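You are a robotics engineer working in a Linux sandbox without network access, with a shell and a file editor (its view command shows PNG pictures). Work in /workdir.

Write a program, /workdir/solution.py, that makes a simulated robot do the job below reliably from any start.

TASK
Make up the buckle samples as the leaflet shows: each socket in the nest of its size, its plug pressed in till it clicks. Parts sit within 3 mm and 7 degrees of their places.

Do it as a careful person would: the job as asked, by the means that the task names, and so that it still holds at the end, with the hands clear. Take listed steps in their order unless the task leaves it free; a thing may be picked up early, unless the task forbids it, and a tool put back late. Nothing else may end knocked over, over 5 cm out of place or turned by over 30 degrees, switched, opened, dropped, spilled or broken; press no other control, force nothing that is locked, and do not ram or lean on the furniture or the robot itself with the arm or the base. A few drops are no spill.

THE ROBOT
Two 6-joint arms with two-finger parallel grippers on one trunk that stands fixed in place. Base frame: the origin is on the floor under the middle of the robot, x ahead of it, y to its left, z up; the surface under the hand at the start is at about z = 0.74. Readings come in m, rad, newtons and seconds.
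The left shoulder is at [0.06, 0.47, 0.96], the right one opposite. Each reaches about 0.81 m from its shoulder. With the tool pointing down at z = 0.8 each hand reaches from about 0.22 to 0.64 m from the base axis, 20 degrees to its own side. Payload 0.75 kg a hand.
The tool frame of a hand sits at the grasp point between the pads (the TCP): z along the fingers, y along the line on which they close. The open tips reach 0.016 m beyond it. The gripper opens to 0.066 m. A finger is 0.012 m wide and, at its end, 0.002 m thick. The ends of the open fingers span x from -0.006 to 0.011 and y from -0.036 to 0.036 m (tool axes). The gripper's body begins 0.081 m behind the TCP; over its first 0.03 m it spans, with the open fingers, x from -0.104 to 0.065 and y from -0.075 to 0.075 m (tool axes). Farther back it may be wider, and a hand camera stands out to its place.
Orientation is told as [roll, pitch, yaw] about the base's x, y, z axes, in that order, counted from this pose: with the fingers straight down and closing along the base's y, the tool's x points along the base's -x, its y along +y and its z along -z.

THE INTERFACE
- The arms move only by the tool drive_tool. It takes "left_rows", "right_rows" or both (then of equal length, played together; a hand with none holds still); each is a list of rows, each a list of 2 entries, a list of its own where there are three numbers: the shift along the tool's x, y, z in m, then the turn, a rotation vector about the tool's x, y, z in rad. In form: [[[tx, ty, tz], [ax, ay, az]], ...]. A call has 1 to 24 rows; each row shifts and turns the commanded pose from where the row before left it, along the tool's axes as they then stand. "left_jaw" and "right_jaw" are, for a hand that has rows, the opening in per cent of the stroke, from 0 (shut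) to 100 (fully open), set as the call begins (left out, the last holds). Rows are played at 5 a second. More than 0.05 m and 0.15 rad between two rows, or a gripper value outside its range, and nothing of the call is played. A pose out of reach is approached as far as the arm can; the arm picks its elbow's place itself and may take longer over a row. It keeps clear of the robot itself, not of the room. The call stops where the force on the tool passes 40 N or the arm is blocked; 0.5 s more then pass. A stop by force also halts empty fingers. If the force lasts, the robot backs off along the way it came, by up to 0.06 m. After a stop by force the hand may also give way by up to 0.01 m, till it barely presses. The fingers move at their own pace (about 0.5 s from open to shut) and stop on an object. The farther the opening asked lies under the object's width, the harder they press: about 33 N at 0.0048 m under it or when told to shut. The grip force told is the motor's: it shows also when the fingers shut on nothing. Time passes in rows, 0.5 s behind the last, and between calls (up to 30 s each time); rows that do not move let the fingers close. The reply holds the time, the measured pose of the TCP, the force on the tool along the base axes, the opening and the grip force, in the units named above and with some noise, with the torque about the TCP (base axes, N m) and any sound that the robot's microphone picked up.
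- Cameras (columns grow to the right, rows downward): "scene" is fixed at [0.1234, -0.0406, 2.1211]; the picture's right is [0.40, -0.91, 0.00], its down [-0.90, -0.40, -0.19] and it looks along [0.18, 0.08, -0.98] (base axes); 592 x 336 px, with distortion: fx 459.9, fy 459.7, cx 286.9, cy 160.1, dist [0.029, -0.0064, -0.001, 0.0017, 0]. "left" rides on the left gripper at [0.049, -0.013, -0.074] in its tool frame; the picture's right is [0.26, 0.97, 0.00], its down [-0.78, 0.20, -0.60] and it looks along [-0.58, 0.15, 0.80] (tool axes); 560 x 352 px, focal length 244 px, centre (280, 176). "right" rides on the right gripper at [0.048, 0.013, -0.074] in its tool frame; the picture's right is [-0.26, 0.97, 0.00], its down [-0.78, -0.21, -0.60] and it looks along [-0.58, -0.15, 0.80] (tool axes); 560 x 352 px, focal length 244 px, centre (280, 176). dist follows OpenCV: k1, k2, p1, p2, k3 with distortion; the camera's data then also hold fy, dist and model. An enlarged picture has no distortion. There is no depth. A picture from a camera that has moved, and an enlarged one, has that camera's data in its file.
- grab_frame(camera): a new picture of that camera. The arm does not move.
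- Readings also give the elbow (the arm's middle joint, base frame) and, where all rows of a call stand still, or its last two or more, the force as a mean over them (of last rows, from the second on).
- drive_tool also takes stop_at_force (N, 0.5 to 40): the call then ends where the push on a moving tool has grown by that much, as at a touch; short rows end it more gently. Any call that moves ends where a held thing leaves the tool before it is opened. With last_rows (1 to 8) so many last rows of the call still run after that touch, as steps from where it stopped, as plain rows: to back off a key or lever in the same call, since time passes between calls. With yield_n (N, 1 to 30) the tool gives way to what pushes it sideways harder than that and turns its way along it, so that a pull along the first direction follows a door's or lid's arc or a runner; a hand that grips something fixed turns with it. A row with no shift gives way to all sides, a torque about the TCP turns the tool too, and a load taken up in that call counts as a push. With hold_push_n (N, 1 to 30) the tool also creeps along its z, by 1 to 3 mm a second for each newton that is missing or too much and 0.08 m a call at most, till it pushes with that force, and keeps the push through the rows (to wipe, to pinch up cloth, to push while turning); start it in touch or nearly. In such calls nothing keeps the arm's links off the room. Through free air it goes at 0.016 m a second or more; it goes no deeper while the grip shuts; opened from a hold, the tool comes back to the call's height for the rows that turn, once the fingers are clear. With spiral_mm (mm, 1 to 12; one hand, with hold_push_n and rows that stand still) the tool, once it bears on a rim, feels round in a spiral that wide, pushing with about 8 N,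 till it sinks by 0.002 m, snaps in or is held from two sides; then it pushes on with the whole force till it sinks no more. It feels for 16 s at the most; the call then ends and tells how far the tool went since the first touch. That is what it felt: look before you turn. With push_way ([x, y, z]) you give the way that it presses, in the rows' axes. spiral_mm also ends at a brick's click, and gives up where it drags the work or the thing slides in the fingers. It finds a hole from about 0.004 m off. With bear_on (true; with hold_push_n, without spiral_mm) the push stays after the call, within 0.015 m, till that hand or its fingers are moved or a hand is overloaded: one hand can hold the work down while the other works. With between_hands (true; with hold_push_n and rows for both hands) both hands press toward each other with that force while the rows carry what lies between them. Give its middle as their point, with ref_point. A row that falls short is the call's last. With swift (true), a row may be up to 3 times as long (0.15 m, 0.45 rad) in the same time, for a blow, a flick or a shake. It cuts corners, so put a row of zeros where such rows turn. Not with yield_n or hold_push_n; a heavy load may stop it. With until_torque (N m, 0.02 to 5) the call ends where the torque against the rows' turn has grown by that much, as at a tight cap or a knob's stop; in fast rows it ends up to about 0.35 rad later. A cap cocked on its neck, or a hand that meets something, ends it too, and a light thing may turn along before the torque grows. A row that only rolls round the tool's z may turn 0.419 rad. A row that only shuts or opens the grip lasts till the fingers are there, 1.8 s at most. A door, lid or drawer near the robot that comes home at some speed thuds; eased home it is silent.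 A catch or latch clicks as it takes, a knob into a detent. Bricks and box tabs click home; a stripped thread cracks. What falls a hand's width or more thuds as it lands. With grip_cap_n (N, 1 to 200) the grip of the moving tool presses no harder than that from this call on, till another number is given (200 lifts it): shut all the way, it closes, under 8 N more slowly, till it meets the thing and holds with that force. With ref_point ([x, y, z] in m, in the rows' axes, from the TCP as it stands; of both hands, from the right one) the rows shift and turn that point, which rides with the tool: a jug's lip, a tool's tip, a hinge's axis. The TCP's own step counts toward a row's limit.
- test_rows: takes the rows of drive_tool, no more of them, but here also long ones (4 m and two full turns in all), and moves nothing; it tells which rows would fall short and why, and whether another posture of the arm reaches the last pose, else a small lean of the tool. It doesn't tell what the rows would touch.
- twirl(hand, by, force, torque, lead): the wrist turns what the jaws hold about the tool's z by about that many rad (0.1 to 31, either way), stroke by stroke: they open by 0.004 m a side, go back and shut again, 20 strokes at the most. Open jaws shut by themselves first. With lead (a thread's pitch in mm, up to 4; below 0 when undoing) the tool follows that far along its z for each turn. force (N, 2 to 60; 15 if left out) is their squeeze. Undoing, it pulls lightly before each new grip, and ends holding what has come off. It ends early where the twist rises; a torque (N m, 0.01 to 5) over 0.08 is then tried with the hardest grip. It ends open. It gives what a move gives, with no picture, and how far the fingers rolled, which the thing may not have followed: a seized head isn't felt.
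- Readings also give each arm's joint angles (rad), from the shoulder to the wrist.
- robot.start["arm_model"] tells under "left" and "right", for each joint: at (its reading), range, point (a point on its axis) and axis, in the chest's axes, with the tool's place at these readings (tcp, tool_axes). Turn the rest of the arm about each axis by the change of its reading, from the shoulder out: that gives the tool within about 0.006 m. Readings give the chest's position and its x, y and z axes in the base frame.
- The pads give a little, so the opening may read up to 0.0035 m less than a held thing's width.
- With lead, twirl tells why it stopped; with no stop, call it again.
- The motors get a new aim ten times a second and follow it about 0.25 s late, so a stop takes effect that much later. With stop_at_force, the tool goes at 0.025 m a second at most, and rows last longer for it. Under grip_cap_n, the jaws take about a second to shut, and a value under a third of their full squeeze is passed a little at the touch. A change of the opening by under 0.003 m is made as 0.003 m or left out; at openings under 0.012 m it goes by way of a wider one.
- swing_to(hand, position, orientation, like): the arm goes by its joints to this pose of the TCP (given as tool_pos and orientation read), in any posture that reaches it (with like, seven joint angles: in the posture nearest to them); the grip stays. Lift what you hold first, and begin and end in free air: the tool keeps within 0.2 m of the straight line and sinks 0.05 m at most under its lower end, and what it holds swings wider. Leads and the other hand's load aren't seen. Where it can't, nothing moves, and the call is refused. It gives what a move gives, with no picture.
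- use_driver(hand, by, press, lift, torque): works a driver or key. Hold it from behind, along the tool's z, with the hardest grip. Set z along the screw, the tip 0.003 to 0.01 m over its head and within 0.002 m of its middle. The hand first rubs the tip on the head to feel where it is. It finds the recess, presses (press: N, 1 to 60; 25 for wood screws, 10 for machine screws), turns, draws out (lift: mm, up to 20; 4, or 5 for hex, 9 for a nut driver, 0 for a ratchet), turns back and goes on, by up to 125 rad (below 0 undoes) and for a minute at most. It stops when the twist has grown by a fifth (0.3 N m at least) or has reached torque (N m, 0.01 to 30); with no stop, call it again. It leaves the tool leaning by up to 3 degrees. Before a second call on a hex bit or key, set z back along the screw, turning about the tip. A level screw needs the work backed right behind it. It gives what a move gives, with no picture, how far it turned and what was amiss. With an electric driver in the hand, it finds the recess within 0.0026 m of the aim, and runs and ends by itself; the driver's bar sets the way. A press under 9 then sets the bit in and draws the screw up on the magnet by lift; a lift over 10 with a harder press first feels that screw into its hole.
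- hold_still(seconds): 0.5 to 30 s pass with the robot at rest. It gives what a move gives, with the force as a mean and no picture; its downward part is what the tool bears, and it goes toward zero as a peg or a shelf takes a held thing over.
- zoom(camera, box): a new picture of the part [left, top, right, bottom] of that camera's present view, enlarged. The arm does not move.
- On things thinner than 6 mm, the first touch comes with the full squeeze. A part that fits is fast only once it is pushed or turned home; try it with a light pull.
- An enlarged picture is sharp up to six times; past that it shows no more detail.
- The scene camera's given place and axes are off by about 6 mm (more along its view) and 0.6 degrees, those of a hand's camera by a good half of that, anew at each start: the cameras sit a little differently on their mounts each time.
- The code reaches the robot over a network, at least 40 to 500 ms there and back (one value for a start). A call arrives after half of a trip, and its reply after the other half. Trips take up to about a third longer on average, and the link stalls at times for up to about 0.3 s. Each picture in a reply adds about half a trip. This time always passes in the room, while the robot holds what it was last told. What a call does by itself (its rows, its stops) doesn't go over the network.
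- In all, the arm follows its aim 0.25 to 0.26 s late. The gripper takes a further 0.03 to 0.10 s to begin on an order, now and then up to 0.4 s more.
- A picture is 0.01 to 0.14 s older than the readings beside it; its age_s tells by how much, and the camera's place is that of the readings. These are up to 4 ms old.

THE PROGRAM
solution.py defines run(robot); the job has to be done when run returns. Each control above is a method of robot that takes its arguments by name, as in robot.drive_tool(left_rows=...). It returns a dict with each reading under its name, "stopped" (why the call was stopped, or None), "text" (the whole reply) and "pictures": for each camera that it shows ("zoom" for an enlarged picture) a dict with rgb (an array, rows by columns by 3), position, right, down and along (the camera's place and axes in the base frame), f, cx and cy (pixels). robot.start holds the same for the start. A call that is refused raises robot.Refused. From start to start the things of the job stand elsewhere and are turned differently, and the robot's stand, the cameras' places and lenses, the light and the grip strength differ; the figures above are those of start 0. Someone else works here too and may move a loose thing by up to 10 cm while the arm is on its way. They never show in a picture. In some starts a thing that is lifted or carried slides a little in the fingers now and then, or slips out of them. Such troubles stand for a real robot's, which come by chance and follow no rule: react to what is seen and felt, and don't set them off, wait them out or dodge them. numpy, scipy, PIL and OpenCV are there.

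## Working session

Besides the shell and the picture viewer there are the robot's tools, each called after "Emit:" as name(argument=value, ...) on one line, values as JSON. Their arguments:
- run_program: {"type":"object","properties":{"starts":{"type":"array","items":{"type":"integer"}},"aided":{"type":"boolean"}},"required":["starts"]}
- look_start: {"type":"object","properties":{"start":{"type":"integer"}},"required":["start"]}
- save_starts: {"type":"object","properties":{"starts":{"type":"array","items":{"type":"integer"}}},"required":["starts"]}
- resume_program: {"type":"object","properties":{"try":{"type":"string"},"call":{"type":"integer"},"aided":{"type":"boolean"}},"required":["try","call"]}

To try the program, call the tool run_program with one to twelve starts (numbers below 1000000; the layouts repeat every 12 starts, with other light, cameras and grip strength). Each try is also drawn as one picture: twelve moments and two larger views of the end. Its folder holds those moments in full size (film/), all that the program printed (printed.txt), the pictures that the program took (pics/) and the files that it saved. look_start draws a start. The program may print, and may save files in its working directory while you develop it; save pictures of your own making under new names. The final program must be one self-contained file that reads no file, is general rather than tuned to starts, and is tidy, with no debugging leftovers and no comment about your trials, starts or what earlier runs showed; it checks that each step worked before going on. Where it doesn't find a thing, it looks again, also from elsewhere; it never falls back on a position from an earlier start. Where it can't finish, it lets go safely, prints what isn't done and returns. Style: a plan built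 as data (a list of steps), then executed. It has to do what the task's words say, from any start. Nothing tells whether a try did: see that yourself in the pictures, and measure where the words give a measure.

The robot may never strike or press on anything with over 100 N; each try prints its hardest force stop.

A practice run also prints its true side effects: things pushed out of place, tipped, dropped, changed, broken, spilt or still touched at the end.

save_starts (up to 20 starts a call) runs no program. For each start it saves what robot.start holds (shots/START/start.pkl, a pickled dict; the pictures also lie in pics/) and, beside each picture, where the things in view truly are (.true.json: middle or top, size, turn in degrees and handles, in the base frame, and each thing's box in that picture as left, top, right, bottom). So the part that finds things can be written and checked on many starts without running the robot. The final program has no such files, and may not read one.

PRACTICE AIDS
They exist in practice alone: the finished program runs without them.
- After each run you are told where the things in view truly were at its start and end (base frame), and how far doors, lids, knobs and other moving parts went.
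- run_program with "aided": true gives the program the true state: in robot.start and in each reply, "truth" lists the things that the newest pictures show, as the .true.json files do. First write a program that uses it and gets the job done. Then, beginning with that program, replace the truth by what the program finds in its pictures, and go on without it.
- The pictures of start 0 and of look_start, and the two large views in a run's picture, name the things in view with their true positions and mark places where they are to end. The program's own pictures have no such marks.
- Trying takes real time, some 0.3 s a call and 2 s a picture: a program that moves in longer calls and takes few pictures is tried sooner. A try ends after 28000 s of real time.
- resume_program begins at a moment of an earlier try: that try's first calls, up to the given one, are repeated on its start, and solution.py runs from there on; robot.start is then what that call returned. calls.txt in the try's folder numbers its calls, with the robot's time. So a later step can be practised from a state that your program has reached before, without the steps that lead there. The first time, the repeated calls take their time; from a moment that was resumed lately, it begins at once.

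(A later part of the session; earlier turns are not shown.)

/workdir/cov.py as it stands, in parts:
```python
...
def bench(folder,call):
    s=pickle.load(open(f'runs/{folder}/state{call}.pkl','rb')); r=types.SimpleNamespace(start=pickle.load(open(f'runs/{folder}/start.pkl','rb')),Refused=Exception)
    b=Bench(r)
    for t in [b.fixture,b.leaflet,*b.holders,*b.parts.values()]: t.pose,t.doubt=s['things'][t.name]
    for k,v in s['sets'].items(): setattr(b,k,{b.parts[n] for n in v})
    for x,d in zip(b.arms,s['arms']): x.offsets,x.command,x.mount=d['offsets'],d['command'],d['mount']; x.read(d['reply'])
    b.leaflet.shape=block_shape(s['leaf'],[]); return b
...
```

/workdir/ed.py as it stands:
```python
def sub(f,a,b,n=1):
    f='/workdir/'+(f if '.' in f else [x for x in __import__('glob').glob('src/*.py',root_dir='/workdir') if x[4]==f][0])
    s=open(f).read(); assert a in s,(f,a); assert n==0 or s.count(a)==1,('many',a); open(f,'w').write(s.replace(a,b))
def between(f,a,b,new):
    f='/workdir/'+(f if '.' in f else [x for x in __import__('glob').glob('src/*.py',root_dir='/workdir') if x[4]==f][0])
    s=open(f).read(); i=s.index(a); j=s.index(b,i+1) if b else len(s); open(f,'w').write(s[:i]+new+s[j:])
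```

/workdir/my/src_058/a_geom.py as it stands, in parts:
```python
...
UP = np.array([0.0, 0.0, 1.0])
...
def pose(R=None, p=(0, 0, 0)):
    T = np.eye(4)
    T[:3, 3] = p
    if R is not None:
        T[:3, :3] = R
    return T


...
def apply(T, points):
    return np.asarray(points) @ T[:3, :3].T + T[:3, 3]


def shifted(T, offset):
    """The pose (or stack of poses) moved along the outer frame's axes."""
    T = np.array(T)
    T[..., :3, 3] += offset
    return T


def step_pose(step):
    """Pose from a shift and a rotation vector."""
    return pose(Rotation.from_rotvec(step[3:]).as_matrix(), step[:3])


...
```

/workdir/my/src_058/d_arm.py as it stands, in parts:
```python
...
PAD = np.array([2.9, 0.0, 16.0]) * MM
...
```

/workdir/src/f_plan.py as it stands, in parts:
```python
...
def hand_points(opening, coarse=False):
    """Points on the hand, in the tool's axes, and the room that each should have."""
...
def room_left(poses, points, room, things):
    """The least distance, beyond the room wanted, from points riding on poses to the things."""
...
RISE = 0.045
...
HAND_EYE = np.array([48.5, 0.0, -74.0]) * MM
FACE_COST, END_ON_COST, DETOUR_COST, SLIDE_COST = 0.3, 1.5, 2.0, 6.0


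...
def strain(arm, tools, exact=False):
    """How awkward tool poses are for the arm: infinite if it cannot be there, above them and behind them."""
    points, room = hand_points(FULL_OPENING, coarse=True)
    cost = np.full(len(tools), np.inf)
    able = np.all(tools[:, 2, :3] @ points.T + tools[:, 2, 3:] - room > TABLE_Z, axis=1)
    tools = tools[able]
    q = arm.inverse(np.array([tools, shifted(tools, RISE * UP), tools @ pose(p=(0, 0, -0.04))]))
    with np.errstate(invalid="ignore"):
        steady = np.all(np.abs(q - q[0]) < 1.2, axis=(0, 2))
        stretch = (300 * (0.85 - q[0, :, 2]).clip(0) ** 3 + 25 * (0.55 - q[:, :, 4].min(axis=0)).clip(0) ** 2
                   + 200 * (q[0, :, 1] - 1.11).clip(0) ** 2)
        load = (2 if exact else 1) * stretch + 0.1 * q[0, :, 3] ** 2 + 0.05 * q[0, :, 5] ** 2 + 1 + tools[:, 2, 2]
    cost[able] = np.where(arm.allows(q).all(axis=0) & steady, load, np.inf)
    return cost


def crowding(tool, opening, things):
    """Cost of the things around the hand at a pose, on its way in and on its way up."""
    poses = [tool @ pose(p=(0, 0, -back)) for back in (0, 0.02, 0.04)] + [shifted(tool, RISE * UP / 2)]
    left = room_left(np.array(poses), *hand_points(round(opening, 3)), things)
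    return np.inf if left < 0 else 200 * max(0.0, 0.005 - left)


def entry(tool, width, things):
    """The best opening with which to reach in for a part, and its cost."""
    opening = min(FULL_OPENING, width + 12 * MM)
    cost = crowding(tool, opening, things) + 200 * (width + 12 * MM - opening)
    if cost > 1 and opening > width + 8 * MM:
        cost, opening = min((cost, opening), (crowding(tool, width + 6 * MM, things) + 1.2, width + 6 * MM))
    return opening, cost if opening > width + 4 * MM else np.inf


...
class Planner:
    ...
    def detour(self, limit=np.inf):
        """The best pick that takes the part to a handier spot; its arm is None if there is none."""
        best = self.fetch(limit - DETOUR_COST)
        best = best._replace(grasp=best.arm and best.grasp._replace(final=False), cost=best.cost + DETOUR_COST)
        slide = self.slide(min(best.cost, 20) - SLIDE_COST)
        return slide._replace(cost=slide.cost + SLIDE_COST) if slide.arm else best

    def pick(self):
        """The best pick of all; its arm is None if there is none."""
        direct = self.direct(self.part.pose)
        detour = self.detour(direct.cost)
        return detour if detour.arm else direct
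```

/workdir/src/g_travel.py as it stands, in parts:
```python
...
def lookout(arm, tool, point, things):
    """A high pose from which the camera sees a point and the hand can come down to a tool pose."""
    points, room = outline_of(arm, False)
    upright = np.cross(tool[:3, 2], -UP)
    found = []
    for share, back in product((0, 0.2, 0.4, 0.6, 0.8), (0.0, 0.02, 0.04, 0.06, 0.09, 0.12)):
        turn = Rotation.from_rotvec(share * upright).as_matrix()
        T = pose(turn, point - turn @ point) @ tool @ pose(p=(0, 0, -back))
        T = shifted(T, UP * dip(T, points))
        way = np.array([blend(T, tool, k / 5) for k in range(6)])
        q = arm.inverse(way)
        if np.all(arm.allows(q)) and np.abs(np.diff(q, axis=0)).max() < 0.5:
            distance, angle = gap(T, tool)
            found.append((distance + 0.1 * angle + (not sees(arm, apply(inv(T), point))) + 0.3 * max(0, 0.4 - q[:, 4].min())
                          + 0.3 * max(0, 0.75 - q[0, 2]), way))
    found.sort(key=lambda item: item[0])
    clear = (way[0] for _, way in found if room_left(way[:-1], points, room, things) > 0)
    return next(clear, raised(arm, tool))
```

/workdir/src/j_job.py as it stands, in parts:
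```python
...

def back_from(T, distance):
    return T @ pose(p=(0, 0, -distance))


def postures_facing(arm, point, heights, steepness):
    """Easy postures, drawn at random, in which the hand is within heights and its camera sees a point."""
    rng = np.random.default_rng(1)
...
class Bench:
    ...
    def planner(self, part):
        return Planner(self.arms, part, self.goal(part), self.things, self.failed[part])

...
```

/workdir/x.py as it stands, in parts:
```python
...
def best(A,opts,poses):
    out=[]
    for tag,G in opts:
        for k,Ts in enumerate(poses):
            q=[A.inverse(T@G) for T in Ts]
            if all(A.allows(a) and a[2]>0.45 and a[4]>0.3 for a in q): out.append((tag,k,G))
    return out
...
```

```bash
cd /workdir && python3 - <<'EOF'
from ed import *
between('f','def crowding(','def entry(','''def crowding(tool, opening, things):
    """Cost of the things around the hand at a pose, on its way in and on its way up.
    A tight fit, with only a share of the room wanted, is the last resort."""
    poses = np.array([back_from(tool, back) for back in (0, 0.02, 0.04)] + [shifted(tool, RISE * UP / 2)])
    points, room = hand_points(round(opening, 3))
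    left = room_left(poses, points, room, things)
    if left >= 0:
        return 200 * max(0.0, 0.005 - left)
    tight = left > -room.max() and room_left(poses, points, TIGHT_SHARE * room, things) > 0
    return TIGHT_COST - 500 * left if tight else np.inf


''')
sub('f','''FACE_COST, END_ON_COST, DETOUR_COST, SLIDE_COST = 0.3, 1.5, 2.0, 6.0''','''FACE_COST, END_ON_COST, DETOUR_COST, SLIDE_COST = 0.3, 1.5, 2.0, 6.0
TIGHT_SHARE, TIGHT_COST = 0.3, 9.0''')
sub('f','min(best.cost, 20) - SLIDE_COST','min(best.cost, 35) - SLIDE_COST')
sub('j','''def back_from(T, distance):
    return T @ pose(p=(0, 0, -distance))


''','')
sub('a','''def step_pose(step):''','''def back_from(T, distance):
    """The pose drawn back along its own z axis."""
    return T @ pose(p=(0, 0, -distance))


def step_pose(step):''')
sub('f','tools @ pose(p=(0, 0, -0.04))]))','back_from(tools, 0.04)]))')
sub('g','''T = pose(turn, point - turn @ point) @ tool @ pose(p=(0, 0, -back))''','''T = pose(turn, point - turn @ point) @ back_from(tool, back)''')
EOF
cat > cov4.py <<'EOF'
from cov import *
for f,c,n in (('065_start37',468,'blue plug'),('065_start45',200,'red socket')):
    b=bench(f,c); t=time.time(); p=b.planner(b.parts[n]).pick(); print(n,p.arm and p.arm.hand,p.cost,p.slid is not None and apply(p.slid[-1],PAD),time.time()-t)
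EOF
python3 cov4.py; time python3 cov.py 96
```

```text
blue plug right 19.23029333943243 [ 0.601 -0.124  0.754] 3.0744521617889404
red socket None inf False 3.3324167728424072
0.66 20 {'final': 2, 'fetch': 4, 'slide': 14, 'none': 0} t max 6.5
0.68 22 {'final': 0, 'fetch': 3, 'slide': 19, 'none': 0} t max 6.8
0.7 23 {'final': 2, 'fetch': 3, 'slide': 16, 'none': 2} t max 8.6
0.72 24 {'final': 0, 'fetch': 0, 'slide': 20, 'none': 4} t max 4.7
0.74 7 {'final': 0, 'fetch': 0, 'slide': 4, 'none': 3} t max 3.0
(32, 'green plug', [0.624, 0.019, 0.746], np.float64(0.723), 'none', inf, 1.6)
(35, 'white plug', [0.694, -0.148, 0.745], np.float64(0.711), 'none', inf, 4.7)
(58, 'red plug', [0.698, -0.158, 0.746], np.float64(0.711), 'none', inf, 1.1)
(82, 'blue socket', [0.7, -0.124, 0.746], np.float64(0.727), 'none', inf, 1.0)
real	2m23.927s
user	4m44.557s
sys	0m0.215s
```

```bash
cd /workdir; ls; wc -l src/*.py; cat mk.sh; cat e22.py; cat eb.py
```

```text
__pycache__
build.sh
c1.py
cov.py
cov2.py
cov3.py
cov4.py
cs.py
dev.py
e1.py
e10.py
e11.py
e12.py
e13.py
e14.py
e15.py
e16.py
e17.py
e18.py
e19.py
e2.py
e20.py
e21.py
e22.py
e3.py
e4.py
e5.py
e6.py
e7.py
e8.py
e9.py
eb.py
ed.py
g.py
kin.py
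ld.py
lg.sh
m1.py
m2.py
m3.py
m4.py
m5.py
m6.py
m7.py
m8.py
m9.py
mk.sh
my
ortho.py
p1.py
p2.py
p3.py
p4.py
pics
pk.py
plot.py
pm.py
pm2.py
runs
sh.py
sheet.py
shots
solution.py
src
st1.py
st2.py
st3.py
st4.py
st5.py
start0
t1.py
t10.py
t11.py
t12.py
t13.py
t14.py
t15.py
t2.py
t3.py
t4.py
t5.py
t6.py
t7.py
t8.py
t9.py
tail.py
x.py
x2.py
    93 src/a_geom.py
   184 src/b_shapes.py
   194 src/c_fit.py
   191 src/d_arm.py
   108 src/e_world.py
   325 src/f_plan.py
    95 src/g_travel.py
   252 src/h_survey.py
   100 src/i_feed.py
   558 src/j_job.py
  2100 total
#!/bin/bash
# mk.sh -> dev solution (with logging); mk.sh final -> final solution
cd /workdir
if [ "$1" = final ]; then cat src/*.py > solution.py
else ( echo "import os; os.environ['OMP_NUM_THREADS']=os.environ['OPENBLAS_NUM_THREADS']='1'"; cat src/*.py tail.py $1 ) > solution.py; fi
python3 -m pyflakes solution.py 2>/dev/null | head; python3 -c "import ast;ast.parse(open('solution.py').read())"
_WANT[:]=['065_start37/state452','065_start45/state183','065_start39/state386']
def run(robot):
    b=_auto(robot)
    name=next(n for n,p in b.parts.items() if p not in b.done)
    print(name,carry_out(b,Step('seat',(name,),'x')))
    b.park()

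import glob as _g
def _auto(robot):
    best=None
    for f in _g.glob('/workdir/runs/03[3-9]_start*/state*.pkl')+_g.glob('/workdir/runs/0[4-9]*_start*/state*.pkl'):
        if not any(k in f for k in _WANT): continue
        s=_pk.load(open(f,'rb'))
        e=sum(np.abs(np.array(d['reply'][h+'_joint angles'])-robot.start[h+'_joint angles']).sum() for d,h in zip(s['arms'],HANDS))
        if best is None or e<best[0]: best=(e,f)
    f=best[1]; print(f,round(best[0],3))
    return _restore(robot,f.split('/')[-2],int(re.findall(r'state(\d+)',f)[0]))
_WANT=['033_start14/state208','033_start16/state382','033_start17/state266','033_start21/state130','033_start23/state386','033_start16/state511','033_start14/state361','033_start21/state442','033_start23/state490']
def _tilt(b,arm,socket):
    tr=arm.reply.get('truth') or []
    for t in (tr['things'] if isinstance(tr,dict) else tr):
        if t['name'].replace(' buckle','')==socket.name: return t.get('tilt')
def _true(arm,part):
    tr=arm.reply.get('truth') or []
    for t in (tr['things'] if isinstance(tr,dict) else tr):
        if t['name'].replace(' buckle','')==part.name: return np.array(t['centre'])
    return np.full(3,np.nan)
```

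```bash
cd /workdir; cat tail.py; cat ed.py
```

```text
# ==== DEV LOGGING (not part of the final program)
import pickle as _pk, time as _tm
_LOG=open('log.txt','w',buffering=1); _N=[0]; _C=[0]; _T0=_tm.time(); _B=[None]
def _fmt(s): return '[%s | %s]'%(' '.join('%.1f'%v for v in s[:3]*1000),' '.join('%.1f'%v for v in s[3:]/DEG))
def _log(*a): print('c%d'%_C[0],*a,file=_LOG)
def _overlay(view,items,covers=()):
    im=view.rgb.copy()
    for i,(shape,T) in enumerate(items):
        ids=visible_edges(shape,T,view,covers,MM)
        for p in view.project(apply(T,shape.points[ids]))[0]:
            cv2.circle(im,tuple(int(v) for v in np.round(p*8)),5,[(255,255,0),(255,0,255),(0,255,0),(0,255,255)][i%4],-1,cv2.LINE_8,3)
    return im
def _name(shape):
    b=_B[0]
    return next((t.name for t in [b.fixture,*b.parts.values()] if t.shape is shape),'fingers') if b else '?'
_depth=[0]
def _spy(fn,tag):
    def f(shape,views,*a,**k):
        _depth[0]+=1
        try: r=fn(shape,views,*a,**k)
        finally: _depth[0]-=1
        if not _depth[0] and not isinstance(views[0],Overview):
            prior,cov,covers=(a[0],a[1],a[2] if len(a)>2 else ()) if tag=='search' else (a[1],a[2],a[3])
            _N[0]+=1; n=_name(shape); v=views[0]; who=sys._getframe(1).f_code.co_name
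            cv2.imwrite('v%03d_%s.jpg'%(_N[0],n.replace(' ','_')),_overlay(v,[(shape,r.pose)],covers)[:,:,::-1],[cv2.IMWRITE_JPEG_QUALITY,92])
            _pk.dump(dict(png=cv2.imencode('.png',v.rgb)[1],f=v.f,centre=v.centre,T=v.T,name=n,prior=prior,cov=cov,covers=covers,fit=r.pose,who=who),open('v%03d.pkl'%_N[0],'wb'))
            _log('   v%d'%_N[0],who,tag,n,'%.2f'%r.score,r.count,_fmt(pose_step(inv(prior)@r.pose)))
        return r
    return f
import sys
search_pose=_spy(search_pose,'search'); fit_pose=_spy(fit_pose,'fit')
def _pd(arm,t):
    q=arm.inverse(t); return '[%d %s q %s]'%(round(np.degrees(np.arccos(np.clip(-t[2,2],-1,1)))),'lo' if t[2,0]<0 else 'hi',' '.join('%.2f'%v for v in q[1:]))
def _wrap(cls,name,before=None,after=None):
    fn=getattr(cls,name,None)
    if not fn: return
    def f(self,*a,**k):
        if before: before(self,*a,**k)
        t=_tm.process_time()
        try: r=fn(self,*a,**k)
        except Exception as e:
            if cls is Bench: _log('!!',name,type(e).__name__,str(e)[:200])
            raise
        if after: after(self,r,_tm.process_time()-t,*a,**k)
        return r
    setattr(cls,name,f)
def _picked(pl,p,t):
    if not p.arm: return _log('PICK',pl.part.name,'none t%.1f'%t)
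    G=p.grasp.pose; ax=int(np.argmax(np.abs(G[:3,1])))
    _log('PICK',pl.part.name,p.arm.hand,'EFZ'[ax],'skew%d op+%d'%(round(np.degrees(np.arccos(min(1,abs(G[ax,1]))))),round((p.opening-p.grasp.width)*1000)),_pd(p.arm,pl.part.pose@G),
         _pd(p.arm,pl.ending(p.arm,G,p.grasp.width)[1]@G) if p.grasp.final else 'fetch' if p.slid is None else 'slide to %s'%apply(p.slid[-1],PAD).round(3),'c%.1f t%.1f'%(p.cost,t),'at',pl.part.centre.round(3),'up',int(np.argmax(np.abs(pl.part.pose[2,:3]))))
_wrap(Bench,'hover',before=lambda b,part,p:_picked(b.planner(part),p,0))
def _stock(b,r,t,view,*a):
    _N[0]+=1; cv2.imwrite('v%03d_top.jpg'%_N[0],_overlay(view,[(x.shape,x.pose) for x in b.things if x is not b.trunk])[:,:,::-1])
    _log('v%d stock t%.1f'%(_N[0],t),'missing',[x.name for x in [*b.holders,*b.parts.values()] if x.pose is None],'eye',view.T[:3,3].round(2))
_wrap(Bench,'take_stock',after=_stock)
_wrap(Bench,'__init__',before=lambda b,*a:_B.__setitem__(0,b))
_wrap(Bench,'get_bearings',after=lambda b,*a:_log('offsets',[(x.offsets*1000).round().tolist() for x in b.arms],b.fixture.centre.round(4)))
for _n in ('take','set_down','insert','recover','let_go','seat','slide','finish','confirm','clear_way','inspect'):
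    _wrap(Bench,_n,before=lambda b,*a,_n=_n,**k:_log('--',_n,*[x for x in a if isinstance(x,str)],'real %d cpu %d'%(_tm.time()-_T0,_tm.process_time())))
_wrap(Arm,'set_jaws',after=lambda a,r,t,o,*x:_log('  jaws %.1f -> %.1f, %.0f N'%(o*1e3,a.opening*1e3,a.reply[a.hand+'_grasp_force'])))
def _homed(a,r,t,goal,point,*x): _log('  home_in',_fmt(pose_step(inv(goal@point)@a.tool@point)))
_wrap(Arm,'home_in',after=_homed)
def _followed(a,r,t,path,**k):
    if k.get('forces') is not None:
        fr=sys._getframe(2); m=getattr(fr.f_locals.get('self') or sys._getframe(3).f_locals.get('self'),'miss',None)
        _log('  forced',np.reshape(k['forces'],(-1,3))[-1].round(1),'miss',(m()*1e3).round(1) if callable(m) else a.tool[:3,3].round(4),'read',a.reply[a.hand+'_ft_force'],'CLICK' if a.clicked else '')
_wrap(Arm,'follow',after=_followed)
_TR={}
def _seen_held(b,r,t,arm):
    tr=arm.reply.get('truth') or []
    for x in (tr['things'] if isinstance(tr,dict) else tr):
        if x['name'].replace(' buckle','')==arm.held.part.name:
            T=arm.tool@arm.held.pose; _log('  TILT',arm.held.part.name,'est %.1f'%np.degrees(np.arccos(T[2,2])),'true',x.get('tilt'))
_wrap(Bench,'see_held',after=_seen_held)
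_wrap(Feed,'enter',after=lambda w,r,t,*a:_log('  ENTER',r,'slant %d'%round(w.slant/DEG)))
_wrap(Feed,'press_home',after=lambda w,r,t,*a:_log('  PRESSED',r))
def _truth(r):
    tr=r.get('truth') or []
    for t in (tr['things'] if isinstance(tr,dict) else tr):
        n=t['name'].replace(' buckle',''); p=np.array(t['centre']); a=t.get('yaw') or 0
        held=_B[0] and any(x.held and x.held.part.name==n for x in _B[0].arms)
        if n in _TR and not held and (np.linalg.norm(p-_TR[n][0])>0.0016 or abs((a-_TR[n][1]+180)%360-180)>4): _log('  TRUE',n,p.round(4),a,'tilt',t.get('tilt'))
        if not held: _TR[n]=(p,a)
def _odd(n,r):
    for l in r['text'].split('\n'):
        if not re.match(r'(left_|right_|time_s|chest|heard|stop|left joints|right joints)',l) and n!='zoom': _log('  TEXT',l[:260])
import re
_TRACE=open('trace.txt','w',buffering=1)
def _trace(n,k,r):
    for a in (_B[0].arms if _B[0] else []):
        if a.hand+'_rows' in k or k.get('hand')==a.hand:
            f=lambda v,d=3:' '.join('%.*f'%(d,x) for x in v)
            print('c%d'%_C[0],a.hand[0],len(k.get(a.hand+'_rows',[])),'q',f(np.delete(r[a.hand+'_joint angles'],2)*a.signs),'p',f(r[a.hand+'_tool_pos']),'F',f(r[a.hand+'_ft_force'],0),'w %.1f'%(r[a.hand+'_grip_width']*1e3),file=_TRACE)
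class _Robot:
    def __init__(s,r): s.r=r; s.start=r.start; s.Refused=r.Refused
    def __getattr__(s,n):
        def f(**k):
            _C[0]+=1; r=getattr(s.r,n)(**k)
            if 'heard' in r['text']: _log('  HEARD',r['text'].split('heard')[1][:60].replace('\n',' '))
            _odd(n,r); _truth(r); _trace(n,k,r)
            if r.get('stopped'): _log('  STOPPED',r['stopped'])
            return r
        return f
def _save(b,*a):
    allt=[b.fixture,b.leaflet,*b.holders,*b.parts.values()]
    _pk.dump(dict(things={t.name:(t.pose,t.doubt) for t in allt},leaf=b.leaflet.shape and b.leaflet.shape.size/MM,sets={k:[p.name for p in getattr(b,k)] for k in('placed','latched','done')},cov=b.surveyor.cov,shown=b.fixture_in_scene,
      arms=[dict(offsets=x.offsets,command=x.command,mount=x.mount,reply={k:v for k,v in x.reply.items() if k!='pictures'},held=x.held and (x.held.part.name,x.held.pose,tuple(x.held.grasp))) for x in b.arms]),open('state%d.pkl'%_C[0],'wb'))
for _n in ('insert','move','finish','set_down'): _wrap(Bench,_n,before=_save)
def _restore(robot,folder,call):
    s=_pk.load(open(f'/workdir/runs/{folder}/state{call}.pkl','rb')); r=_Robot(robot); r.start=_pk.load(open(f'/workdir/runs/{folder}/start.pkl','rb'))
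    b=Bench(r); _C[0]=call
    for t in [b.fixture,b.leaflet,*b.holders,*b.parts.values()]: t.pose,t.doubt=s['things'][t.name]
    for k,v in s['sets'].items(): setattr(b,k,{b.parts[n] for n in v})
    b.surveyor=Surveyor(b.arms,b.fixture)
    for x,d in zip(b.arms,s['arms']):
        x.offsets,x.command,x.mount=d['offsets'],d['command'],d['mount']; x.read(d['reply']); x.held=d['held'] and Grip(b.parts[d['held'][0]],d['held'][1],Grasp(*d['held'][2]))
    b.surveyor.last={x:x.joints for x in b.arms}; b.surveyor.cov=s['cov']; b.fixture_in_scene=s['shown'] if isinstance(s['shown'],list) else [s['shown']]; b.leaflet.shape=block_shape(s.get('leaf',(40,460,320)),[])
    return b
_run=run
def run(robot):
    _pk.dump(dict(robot.start),open('start.pkl','wb')); _run(_Robot(robot)); _log('END real %d cpu %d'%(_tm.time()-_T0,_tm.process_time()))
def sub(f,a,b,n=1):
    f='/workdir/'+(f if '.' in f else [x for x in __import__('glob').glob('src/*.py',root_dir='/workdir') if x[4]==f][0])
    s=open(f).read(); assert a in s,(f,a); assert n==0 or s.count(a)==1,('many',a); open(f,'w').write(s.replace(a,b))
def between(f,a,b,new):
    f='/workdir/'+(f if '.' in f else [x for x in __import__('glob').glob('src/*.py',root_dir='/workdir') if x[4]==f][0])
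    s=open(f).read(); i=s.index(a); j=s.index(b,i+1) if b else len(s); open(f,'w').write(s[:i]+new+s[j:])
```

```bash
cd /workdir; cat src/a_geom.py src/b_shapes.py src/c_fit.py
```

```text
"""Make up five side-release buckle samples on their fixture, in the leaflet's order."""
from collections import defaultdict, namedtuple
from contextlib import suppress
from functools import lru_cache
from itertools import chain, product, takewhile

import cv2
import numpy as np
from scipy.spatial import ConvexHull
from scipy.spatial.transform import Rotation

MM = 1e-3
DEG = np.pi / 180
TABLE_Z = 0.74
UP = np.array([0.0, 0.0, 1.0])
HANDS = ("left", "right")


# ------------------------------------------------------------------ poses

def rot(axis, angle):
    """Rotation about the x, y or z axis (0, 1, 2); angle may be an array."""
    c, s = np.cos(angle), np.sin(angle)
    i, j = (axis + 1) % 3, (axis + 2) % 3
    R = np.zeros(np.shape(angle) + (3, 3))
    R[..., axis, axis] = 1
    R[..., i, i] = R[..., j, j] = c
    R[..., j, i], R[..., i, j] = s, -s
    return R


def pose(R=None, p=(0, 0, 0)):
    T = np.eye(4)
    T[:3, 3] = p
    if R is not None:
        T[:3, :3] = R
    return T


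def inv(T):
    return np.linalg.inv(T)


def apply(T, points):
    return np.asarray(points) @ T[:3, :3].T + T[:3, 3]


def shifted(T, offset):
    """The pose (or stack of poses) moved along the outer frame's axes."""
    T = np.array(T)
    T[..., :3, 3] += offset
    return T


def back_from(T, distance):
    """The pose drawn back along its own z axis."""
    return T @ pose(p=(0, 0, -distance))


def step_pose(step):
    """Pose from a shift and a rotation vector."""
    return pose(Rotation.from_rotvec(step[3:]).as_matrix(), step[:3])


def pose_step(T):
    return np.r_[T[:3, 3], Rotation.from_matrix(T[:3, :3]).as_rotvec()]


def gap(A, B):
    """Distance and angle between two poses."""
    step = pose_step(inv(A) @ B)
    return np.linalg.norm(step[:3]), np.linalg.norm(step[3:])


def blend(A, B, share):
    return A @ step_pose(share * pose_step(inv(A) @ B))


def adjoint(T):
    """Turns a small step in T's own axes into the same step of the outer frame."""
    A = np.zeros((6, 6))
    A[:3, :3] = A[3:, 3:] = T[:3, :3]
    A[:3, 3:] = np.cross(T[:3, 3], T[:3, :3].T).T
    return A


def spread(shift_mm, turn_deg):
    """Covariance of a pose step from its standard deviations."""
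    return np.diag(np.r_[np.ones(3) * shift_mm * MM, np.ones(3) * turn_deg * DEG] ** 2)


def unit(v):
    return v / np.linalg.norm(v, axis=-1, keepdims=True)


# ------------------------------------------------------------------ shapes (drawn in mm)

def box_corners(xs, ys, zs):
    return np.array(list(product(xs, ys, zs)), float)


def box_solid(T, xs, ys, zs):
    """The planes round a box that is given in the axes of a pose."""
    low, high = np.transpose([xs, ys, zs])
    return np.c_[np.vstack([np.eye(3), -np.eye(3)]), np.r_[-high, low]] @ inv(T)


def rectangle(x0, x1, y0, y1):
    return [(x0, y0), (x1, y0), (x1, y1), (x0, y1)]


def arc(cx, cy, rx, ry, a0, a1, n):
    return [(cx + rx * np.cos(a), cy + ry * np.sin(a)) for a in np.linspace(a0, a1, n) * DEG]


def mirrored(half):
    """Closed outline from its right half, given from bottom to top."""
    return list(half) + [(-x, y) for x, y in half[::-1]]


class Shape:
    """Points on a thing's edges, for fitting it to pictures, and convex solids that hide them."""

    def __init__(self, size, spacing, sharing=0.8):
        self.size = np.array(size) * MM
        self.spacing, self.sharing = spacing, sharing
        self.hulls, self.rows = [], []

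    def edge(self, a, b, n1, n2, sharp=True, radius=0.0):
        """A straight edge between two faces; a smooth one shows only as a silhouette.
        The points of a long edge share its errors, so each of them weighs less."""
        a, b = np.array(a, float), np.array(b, float)
        count = max(1, round(np.linalg.norm(b - a) / self.spacing))
        for share in (np.arange(count) + 0.5) / count:
            self.rows.append(np.r_[(a + share * (b - a)) * MM, unit(b - a), n1, n2, sharp,
                                   radius * MM, min(1.0, (12 / count) ** self.sharing)])

    def marking(self, outline, axis, level, side):
        """An outline on the face that looks along the y or z axis, to the given side."""
        normal = np.eye(3)[axis] * side
        points = np.insert(np.array(outline, float), axis, level, axis=1)
        for a, b in zip(points, np.roll(points, -1, axis=0)):
            self.edge(a, b, normal, normal)

    def prism(self, outline, axis, levels, radius=0.0):
        """Edges of an anticlockwise outline drawn out along the y or z axis."""
        flat = np.array(outline, float)
        along = unit(np.roll(flat, -1, axis=0) - flat)
        normals = np.insert(along[:, ::-1] * [1, -1], axis, 0, axis=1)
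        way = np.eye(3)[axis]
        for i, normal in enumerate(normals):
            a, b = (np.insert(flat[k % len(flat)], axis, 0) for k in (i, i + 1))
            for side, level in zip((-1, 1), levels):
                self.edge(a + way * level, b + way * level, normal, way * side, True, radius)
            before = normals[i - 1]
            sharp = before @ normal < 0.5
            self.edge(a + way * levels[0], a + way * levels[1], before, normal, sharp, radius * sharp)

    def slab(self, outline, half_thickness):
        """A convex solid from an outline in x and z."""
        self.hulls.append([(x, y, z) for x, z in outline for y in (-half_thickness, half_thickness)])

    def done(self):
        rows = np.array(self.rows)
        self.points, self.tangents, self.n1, self.n2 = (rows[:, i:i + 3] for i in (0, 3, 6, 9))
        self.sharp, self.radii, self.weights = rows[:, 12] > 0, rows[:, 13:14], rows[:, 14]
        self.hulls = [np.array(hull) * MM for hull in self.hulls]
        self.solids = [np.unique(ConvexHull(hull).equations.round(7), axis=0) for hull in self.hulls]
        self.corners = box_corners(*zip(-self.size / 2, self.size / 2))
        return self


WEBBING = {"white": 20, "red": 25, "blue": 32, "green": 38, "black": 50}
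FIXTURE_SIZE = (328.7, 64.85, 22.0)
NEST_LINE, NEST_DEPTH, NEST_PLAY = 8.4, 12.0, 0.68
HEAD, PRONG_STEP = 23.0, 2.7


def width_of(colour):
    return WEBBING[colour] + 10.0


def thickness_of(colour):
    return 9.25 + 0.08 * WEBBING[colour]


def nest_centres():
    """Distance of each nest from the middle of the fixture, along it."""
    ends = np.cumsum([width_of(colour) + 19 for colour in WEBBING]) - 164.5
    return {colour: end - width_of(colour) / 2 for colour, end in zip(WEBBING, ends)}


def socket_shape(colour):
    """x across, y through the faces, z towards the mouth."""
    web = WEBBING[colour]
    x, y, z = width_of(colour) / 2, thickness_of(colour) / 2, 16 + 0.2 * web
    shape = Shape((2 * x, 2 * y, 2 * z), 1.0)
    notch = arc(x, 4.5, 5.35, z - 13.66, 270, 90, 9)
    half = arc(x - 2.9, 2.9 - z, 2.9, 2.9, -90, 0, 4) + notch + [(x, z)]
    shape.prism(mirrored(half), 1, (-y, y), 0.52)
    for side in (-1, 1):
        shape.marking(rectangle(-web / 2, web / 2, 4.0 - z, 8.8 - z), 1, side * y, side)
    shape.marking(rectangle(2.05 - x, x - 2.05, 2.2 - y, y - 2.2), 2, z, 1)
    for piece in [half[:5], half[-2:]] + [notch[i:i + 3:2] for i in range(0, 8, 2)]:
        shape.slab(mirrored(piece), y)
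    return shape.done()


def plug_shape(colour):
    """x across, y through the faces, z from the prongs to the head."""
    web = WEBBING[colour]
    x, y, z = width_of(colour) / 2, thickness_of(colour) / 2, 19.5 + 0.2 * web
    neck = z - HEAD
    shape = Shape((2 * x, 2 * y, 2 * z), 1.0)
    head = mirrored([(x, neck)] + arc(x - 4, z - 4, 4, 4, 0, 90, 5))
    shape.prism(head, 1, (-y, y), 0.27)
    shape.slab(head, y)
    for side, top in product((-1, 1), (4.35, 11.9)):
        shape.marking(rectangle(-web / 2, web / 2, z - top - 3.8, z - top), 1, side * y, side)
    guide = mirrored([(0.6, -z), (2.85, 2.7 - z), (2.85, neck - 0.5)])
    latch = [(x - 5.6, -z), (x - 2.8, 2.7 - z), (x - 0.65, neck - 12.7), (x - 0.65, neck - 10.8),
             (x - 2.85, neck - 10.8), (x - 2.85, neck - 0.5), (x - 5.0, neck - 0.5), (x - 7.9, 2.7 - z)]
    for outline in (guide, latch, [(-a, b) for a, b in latch[::-1]]):
        shape.prism(outline, 1, (PRONG_STEP - y, y - PRONG_STEP))
    shape.slab(guide, y - PRONG_STEP)
    for side, piece in product((-1, 1), (latch[:4] + latch[7:], latch[4:])):
        shape.slab([(side * a, b) for a, b in piece], y - PRONG_STEP)
    return shape.done()


def block_shape(size, pockets):
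    """A block with rectangles (middle x, middle y, length, breadth) in its top."""
    x, y, z = np.array(size) / 2
    shape = Shape(size, 1.5, 0.4)
    shape.prism(rectangle(-x, x, -y, y), 2, (-z, z))
    shape.slab(rectangle(-x, x, -z, z), y)
    for u, v, length, breadth in pockets:
        shape.marking(rectangle(u - length / 2, u + length / 2, v - breadth / 2, v + breadth / 2), 2, z, 1)
    return shape.done()


def fixture_shape():
    """x from the smallest nest to the largest, y from the labels to the nests."""
    nests = [(u, NEST_LINE, width_of(colour) + NEST_PLAY, thickness_of(colour) + NEST_PLAY)
             for colour, u in nest_centres().items()]
    labels = [(u, NEST_LINE - 28.8, 36.0, 14.0) for u in nest_centres().values()]
    return block_shape(FIXTURE_SIZE, nests + labels)


def holder_shape(kind):
    """x along the row of pockets."""
    height, breadth = (36, 7.4) if kind == "plug" else (16, 12.8)
    return block_shape((240, 84, height), [(u, 0, breadth, 34) for u in range(-96, 97, 48)])


def finger_corner(side, near, outer, back, opening):
    """A point on a finger's edge, so far back from its tip, in the tool's axes."""
    x = 7.8 + 0.205 * back if near else -2.0 - 0.362 * back
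    y = opening / 2 + (2.2 + 0.425 * back if outer else 0.1 * back)
    return np.array([x, side * y, 16.0 - back])


def fingers_shape(opening):
    shape = Shape((1, 1, 1), 1.5)
    for side in (-1, 1):
        across = [unit(np.array([-1, 0, 0.362])), unit(np.array([1, 0, 0.205]))]
        faces = [unit(np.array([0, -side, -0.1])), unit(np.array([0, side, 0.425]))]
        for near, outer in product((0, 1), (0, 1)):
            ends = [finger_corner(side, near, outer, back, opening) for back in (0, 36)]
            shape.edge(*ends, across[near], faces[outer], False)
        for outer in (0, 1):
            ends = [finger_corner(side, near, outer, 0, opening) for near in (0, 1)]
            shape.edge(*ends, faces[outer], UP, False)
        shape.hulls.append([finger_corner(side, *corner, opening) for corner in product((0, 1), (0, 1), (0, 54))])
        shape.hulls.append([(x, side * (opening / 2 + y), z) for y in (5.5, 27.5) for x, z in
                            ((19, -36), (26, -43), (29, -50), (25, -58), (-27, -58), (-21, -36))])
    return shape.done()


# ------------------------------------------------------------------ fitting shapes to pictures

Fit = namedtuple("Fit", "pose cov score count")


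def camera_pose(picture):
    U, _, V = np.linalg.svd(np.array([picture[k] for k in ("right", "down", "along")]).T)
    return pose(U @ V, picture["position"])


class View:
    """A picture without distortion, taken from a pose given in any chosen frame."""

    def __init__(self, picture, T):
        self.rgb = picture["rgb"]
        self.f = picture["f"]
        self.centre = np.array([picture["cx"], picture["cy"]]) - 0.5
        self.size = np.array(self.rgb.shape[1::-1])
        self.T = T
        self.smooth = cv2.GaussianBlur(self.rgb.astype(np.float32), (0, 0), 0.8)

    def project(self, points):
        local = (np.asarray(points) - self.T[:3, 3]) @ self.T[:3, :3]
        depth = np.maximum(local[..., 2], 1e-3)
        return self.centre + self.f * local[..., :2] / depth[..., None], depth

    def ray(self, pixels):
        flat = (np.asarray(pixels) - self.centre) / self.f
        return np.insert(flat, 2, 1.0, axis=-1) @ self.T[:3, :3].T

    def contains(self, pixels, border=3):
        return np.all((pixels >= border) & (pixels <= self.size - 1 - border), axis=-1)


def sample(image, pixels):
    pixels = pixels.astype(np.float32)
    return cv2.remap(image, pixels[..., 0], pixels[..., 1], cv2.INTER_LINEAR,
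                     borderMode=cv2.BORDER_REPLICATE)


def hidden(points, eye, solids, grow):
    """Which points have one of the convex solids, grown by so much, between them and the eye."""
    out = np.zeros(len(points), bool)
    for planes in solids:
        height = points @ planes[:, :3].T + planes[:, 3] - grow
        rate = (eye - points) @ planes[:, :3].T
        rate[np.abs(rate) < 1e-12] = 1e-12
        share = -height / rate
        enter = np.where(rate < 0, share, 0).max(axis=1).clip(0)
        leave = np.where(rate > 0, share, 1).min(axis=1).clip(None, 1)
        out |= enter < leave
    return out


def placed(solids, T):
    return [planes @ inv(T) for planes in solids]


def visible_edges(shape, T, view, covers, grow):
    """Indices of the shape's edge points that the view shows."""
    eye = apply(inv(T), view.T[:3, 3])
    sight = unit(eye - shape.points)
    a, b = np.sum(sight * shape.n1, axis=1), np.sum(sight * shape.n2, axis=1)
    facing = (np.maximum(a, b) > 0.06) & (shape.sharp | (np.minimum(a, b) <= 0.06))
    points = apply(T, shape.points)
    pixels, depth = view.project(points)
    ids = np.flatnonzero(facing & view.contains(pixels) & (depth > 0.02))
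    ids = ids[~hidden(shape.points[ids], eye, shape.solids, -0.35 * MM)]
    return ids[~hidden(points[ids], view.T[:3, 3], covers, grow)]


def rounded_points(shape, ids, eye):
    """Where rounded edges seem to lie from an eye in the shape's axes."""
    n1, n2, sight = shape.n1[ids], shape.n2[ids], eye - shape.points[ids]
    middle = unit(n1 + n2)
    rim = unit(np.cross(shape.tangents[ids], sight))
    rim *= np.sign(np.sum(rim * middle, axis=1, keepdims=True))
    both = np.minimum(np.sum(sight * n1, axis=1), np.sum(sight * n2, axis=1))[:, None] > 0
    axis = (n1 + n2) / (1 + np.sum(n1 * n2, axis=1, keepdims=True)).clip(0.5)
    return shape.points[ids] + shape.radii[ids] * (np.where(both, middle, rim) - axis)


def edge_lines(shape, T, view, ids):
    """Pixels and normals of edge points, and how far a step of the pose moves them along these."""
    local = inv(view.T) @ T
    points = apply(local, rounded_points(shape, ids, inv(local)[:3, 3]))
    tangents = shape.tangents[ids] @ local[:3, :3].T
    flat = points[:, :2] / points[:, 2:]
    along = unit(tangents[:, :2] - flat * tangents[:, 2:] + 1e-9)
    normals = along[:, ::-1] * [1, -1]
    pull = np.c_[normals, -np.sum(normals * flat, axis=1)] * view.f / points[:, 2:] @ local[:3, :3]
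    return view.centre + view.f * flat, normals, np.c_[pull, np.cross(shape.points[ids], pull)]


def find_edges(view, pixels, normals, reach):
    """Offset and strength of the likeliest edge along each normal, about reach pixels away."""
    span = int(np.ceil(2.5 * reach)) + 2
    offsets = np.arange(-span, span + 1.0)
    line = pixels[:, None] + offsets[:, None] * normals[:, None]
    along = (normals[:, ::-1] * [1, -1])[:, None]
    profile = sum(sample(view.smooth, line + k * along) for k in (-2, -1, 0, 1, 2)) / 5
    slope = np.linalg.norm(profile[:, 2:] - profile[:, :-2], axis=2) / 2
    before, here, after = slope[:, :-2], slope[:, 1:-1], slope[:, 2:]
    contrast = here / (profile[:, 2:-2].mean(axis=2) + 25)
    strength = contrast ** 2 / (contrast ** 2 + 0.035 ** 2) * ((here >= before) & (here > after))
    best = np.argmax(strength * contrast ** 0.25 * np.exp(-0.5 * (offsets[2:-2] / reach) ** 2), axis=1)
    at = np.arange(len(best)), best
    bend = np.minimum(before[at] - 2 * here[at] + after[at], -1e-6)
    return offsets[2:-2][best] + np.clip(0.5 * (before[at] - after[at]) / bend, -0.5, 0.5), strength[at]


def fit_pose(shape, views, start, prior, cov, covers=(), reaches=(6, 4, 3, 2, 1.5, 1.5), grow=MM):
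    """Pull the shape's edges onto the pictures' edges; prior and cov hold what is known before."""
    T, known = start, inv(cov)
    information, score, count = known, 0.0, 0
    for reach in reaches:
        lines = []
        for view in views:
            ids = visible_edges(shape, T, view, covers, grow)
            if len(ids):
                pixels, normals, J = edge_lines(shape, T, view, ids)
                lines.append((J, shape.weights[ids], *find_edges(view, pixels, normals, reach)))
        if not lines:
            return Fit(T, cov, 0.0, 0)
        J, share, offset, strength = (np.concatenate(column) for column in zip(*lines))
        drift = pose_step(inv(prior) @ T)
        step = np.zeros(6)
        for scale in (1.5, 0.8, 0.5, 0.4):
            weight = share * strength / (1 + ((offset - J @ step) / (scale * reach)) ** 2) ** 2 / reach ** 2
            information = known + (J.T * weight) @ J
            step = np.linalg.solve(information, (J.T * weight) @ offset - known @ drift)
        T = T @ step_pose(step)
        score = np.average(strength * np.exp(-0.5 * ((offset - J @ step) / 1.2) ** 2), weights=share)
        count = len(J)
    return Fit(T, inv(information), score, count)


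def edge_directions(view, shrink):
    """Edge strength times the cosine and sine of twice its direction, in a smaller picture."""
    small = cv2.resize(view.smooth, None, fx=1 / shrink, fy=1 / shrink, interpolation=cv2.INTER_AREA)
    dx, dy = (cv2.Sobel(small, cv2.CV_32F, 1 - k, k) / 8 for k in (0, 1))
    xx, yy, xy = (np.sum(a * b, axis=2) for a, b in ((dx, dx), (dy, dy), (dx, dy)))
    level = xx + yy + (0.05 * (small.mean(axis=2) + 25)) ** 2
    return cv2.GaussianBlur(np.dstack([(xx - yy) / level, 2 * xy / level]), (0, 0), 0.8)


def slid_poses(shape, T, view, covers, directions, shrink, radius):
    """The pose slid across the picture to where the shape's edges match best, with their merit."""
    ids = visible_edges(shape, T, view, covers, 0.0)
    if len(ids) < 20:
        return []
    pixels, normals, _ = edge_lines(shape, T, view, ids[::1 + len(ids) // 200])
    wanted = np.c_[normals[:, 0] ** 2 - normals[:, 1] ** 2, 2 * normals[:, 0] * normals[:, 1]]
    cells = np.round((pixels + 0.5) / shrink - 0.5).astype(int)
    padded = np.pad(directions, ((radius + 1,) * 2, (radius + 1,) * 2, (0, 0)))
    merit = sum(padded[v + 1:v + 2 * radius + 2, u + 1:u + 2 * radius + 2] @ way
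                for (u, v), way in zip(cells, wanted)) / len(cells)
    peaks = np.argwhere(merit >= cv2.dilate(merit, np.ones((5, 5))))
    depth = np.median(view.project(apply(T, shape.points[ids]))[1])
    out = []
    for peak in sorted(peaks, key=lambda at: -merit[tuple(at)])[:3]:
        slide = view.T[:3, :2] @ (peak[::-1] - radius) * shrink * depth / view.f
        out.append((merit[tuple(peak)], shifted(T, slide)))
    return out


def search_pose(shape, views, prior, cov, covers=(), tries=16, keep=5, merit=None):
    """Fit a shape whose pose is known only roughly; the first view is the one searched."""
    view, shrink = views[0], 3
    directions = edge_directions(view, shrink)
    ids = visible_edges(shape, prior, view, (), 0.0)
    if not len(ids):
        return Fit(prior, cov, 0.0, 0)
    J = edge_lines(shape, prior, view, ids)[2]
    radius = int(np.clip(3.5 * np.sqrt(np.median(np.sum(J @ cov * J, axis=1))) / shrink, 2, 50))
    steps = np.random.default_rng(0).multivariate_normal(np.zeros(6), cov, tries)
    steps[0] = 0
    found = [item for step in steps
             for item in slid_poses(shape, prior @ step_pose(step), view, covers, directions, shrink, radius)]
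    starts = [prior]
    for _, T in sorted(found, key=lambda item: -item[0]):
        if len(starts) <= 2 * keep and (len(starts) <= keep or all(gap(T, U)[0] > 5 * MM for U in starts)):
            starts.append(T)
    fits = [fit_pose(shape, views, T, prior, cov, covers) for T in starts]
    most = max(1, *(fit.count for fit in fits))

    def worth(fit):
        drift = pose_step(inv(prior) @ fit.pose)
        seen = np.sqrt(min(1.0, 1.5 * fit.count / most))
        return fit.score * seen * (merit(fit) if merit else 1) - 0.002 * drift @ np.linalg.solve(cov, drift)

    return max(fits, key=worth)
```

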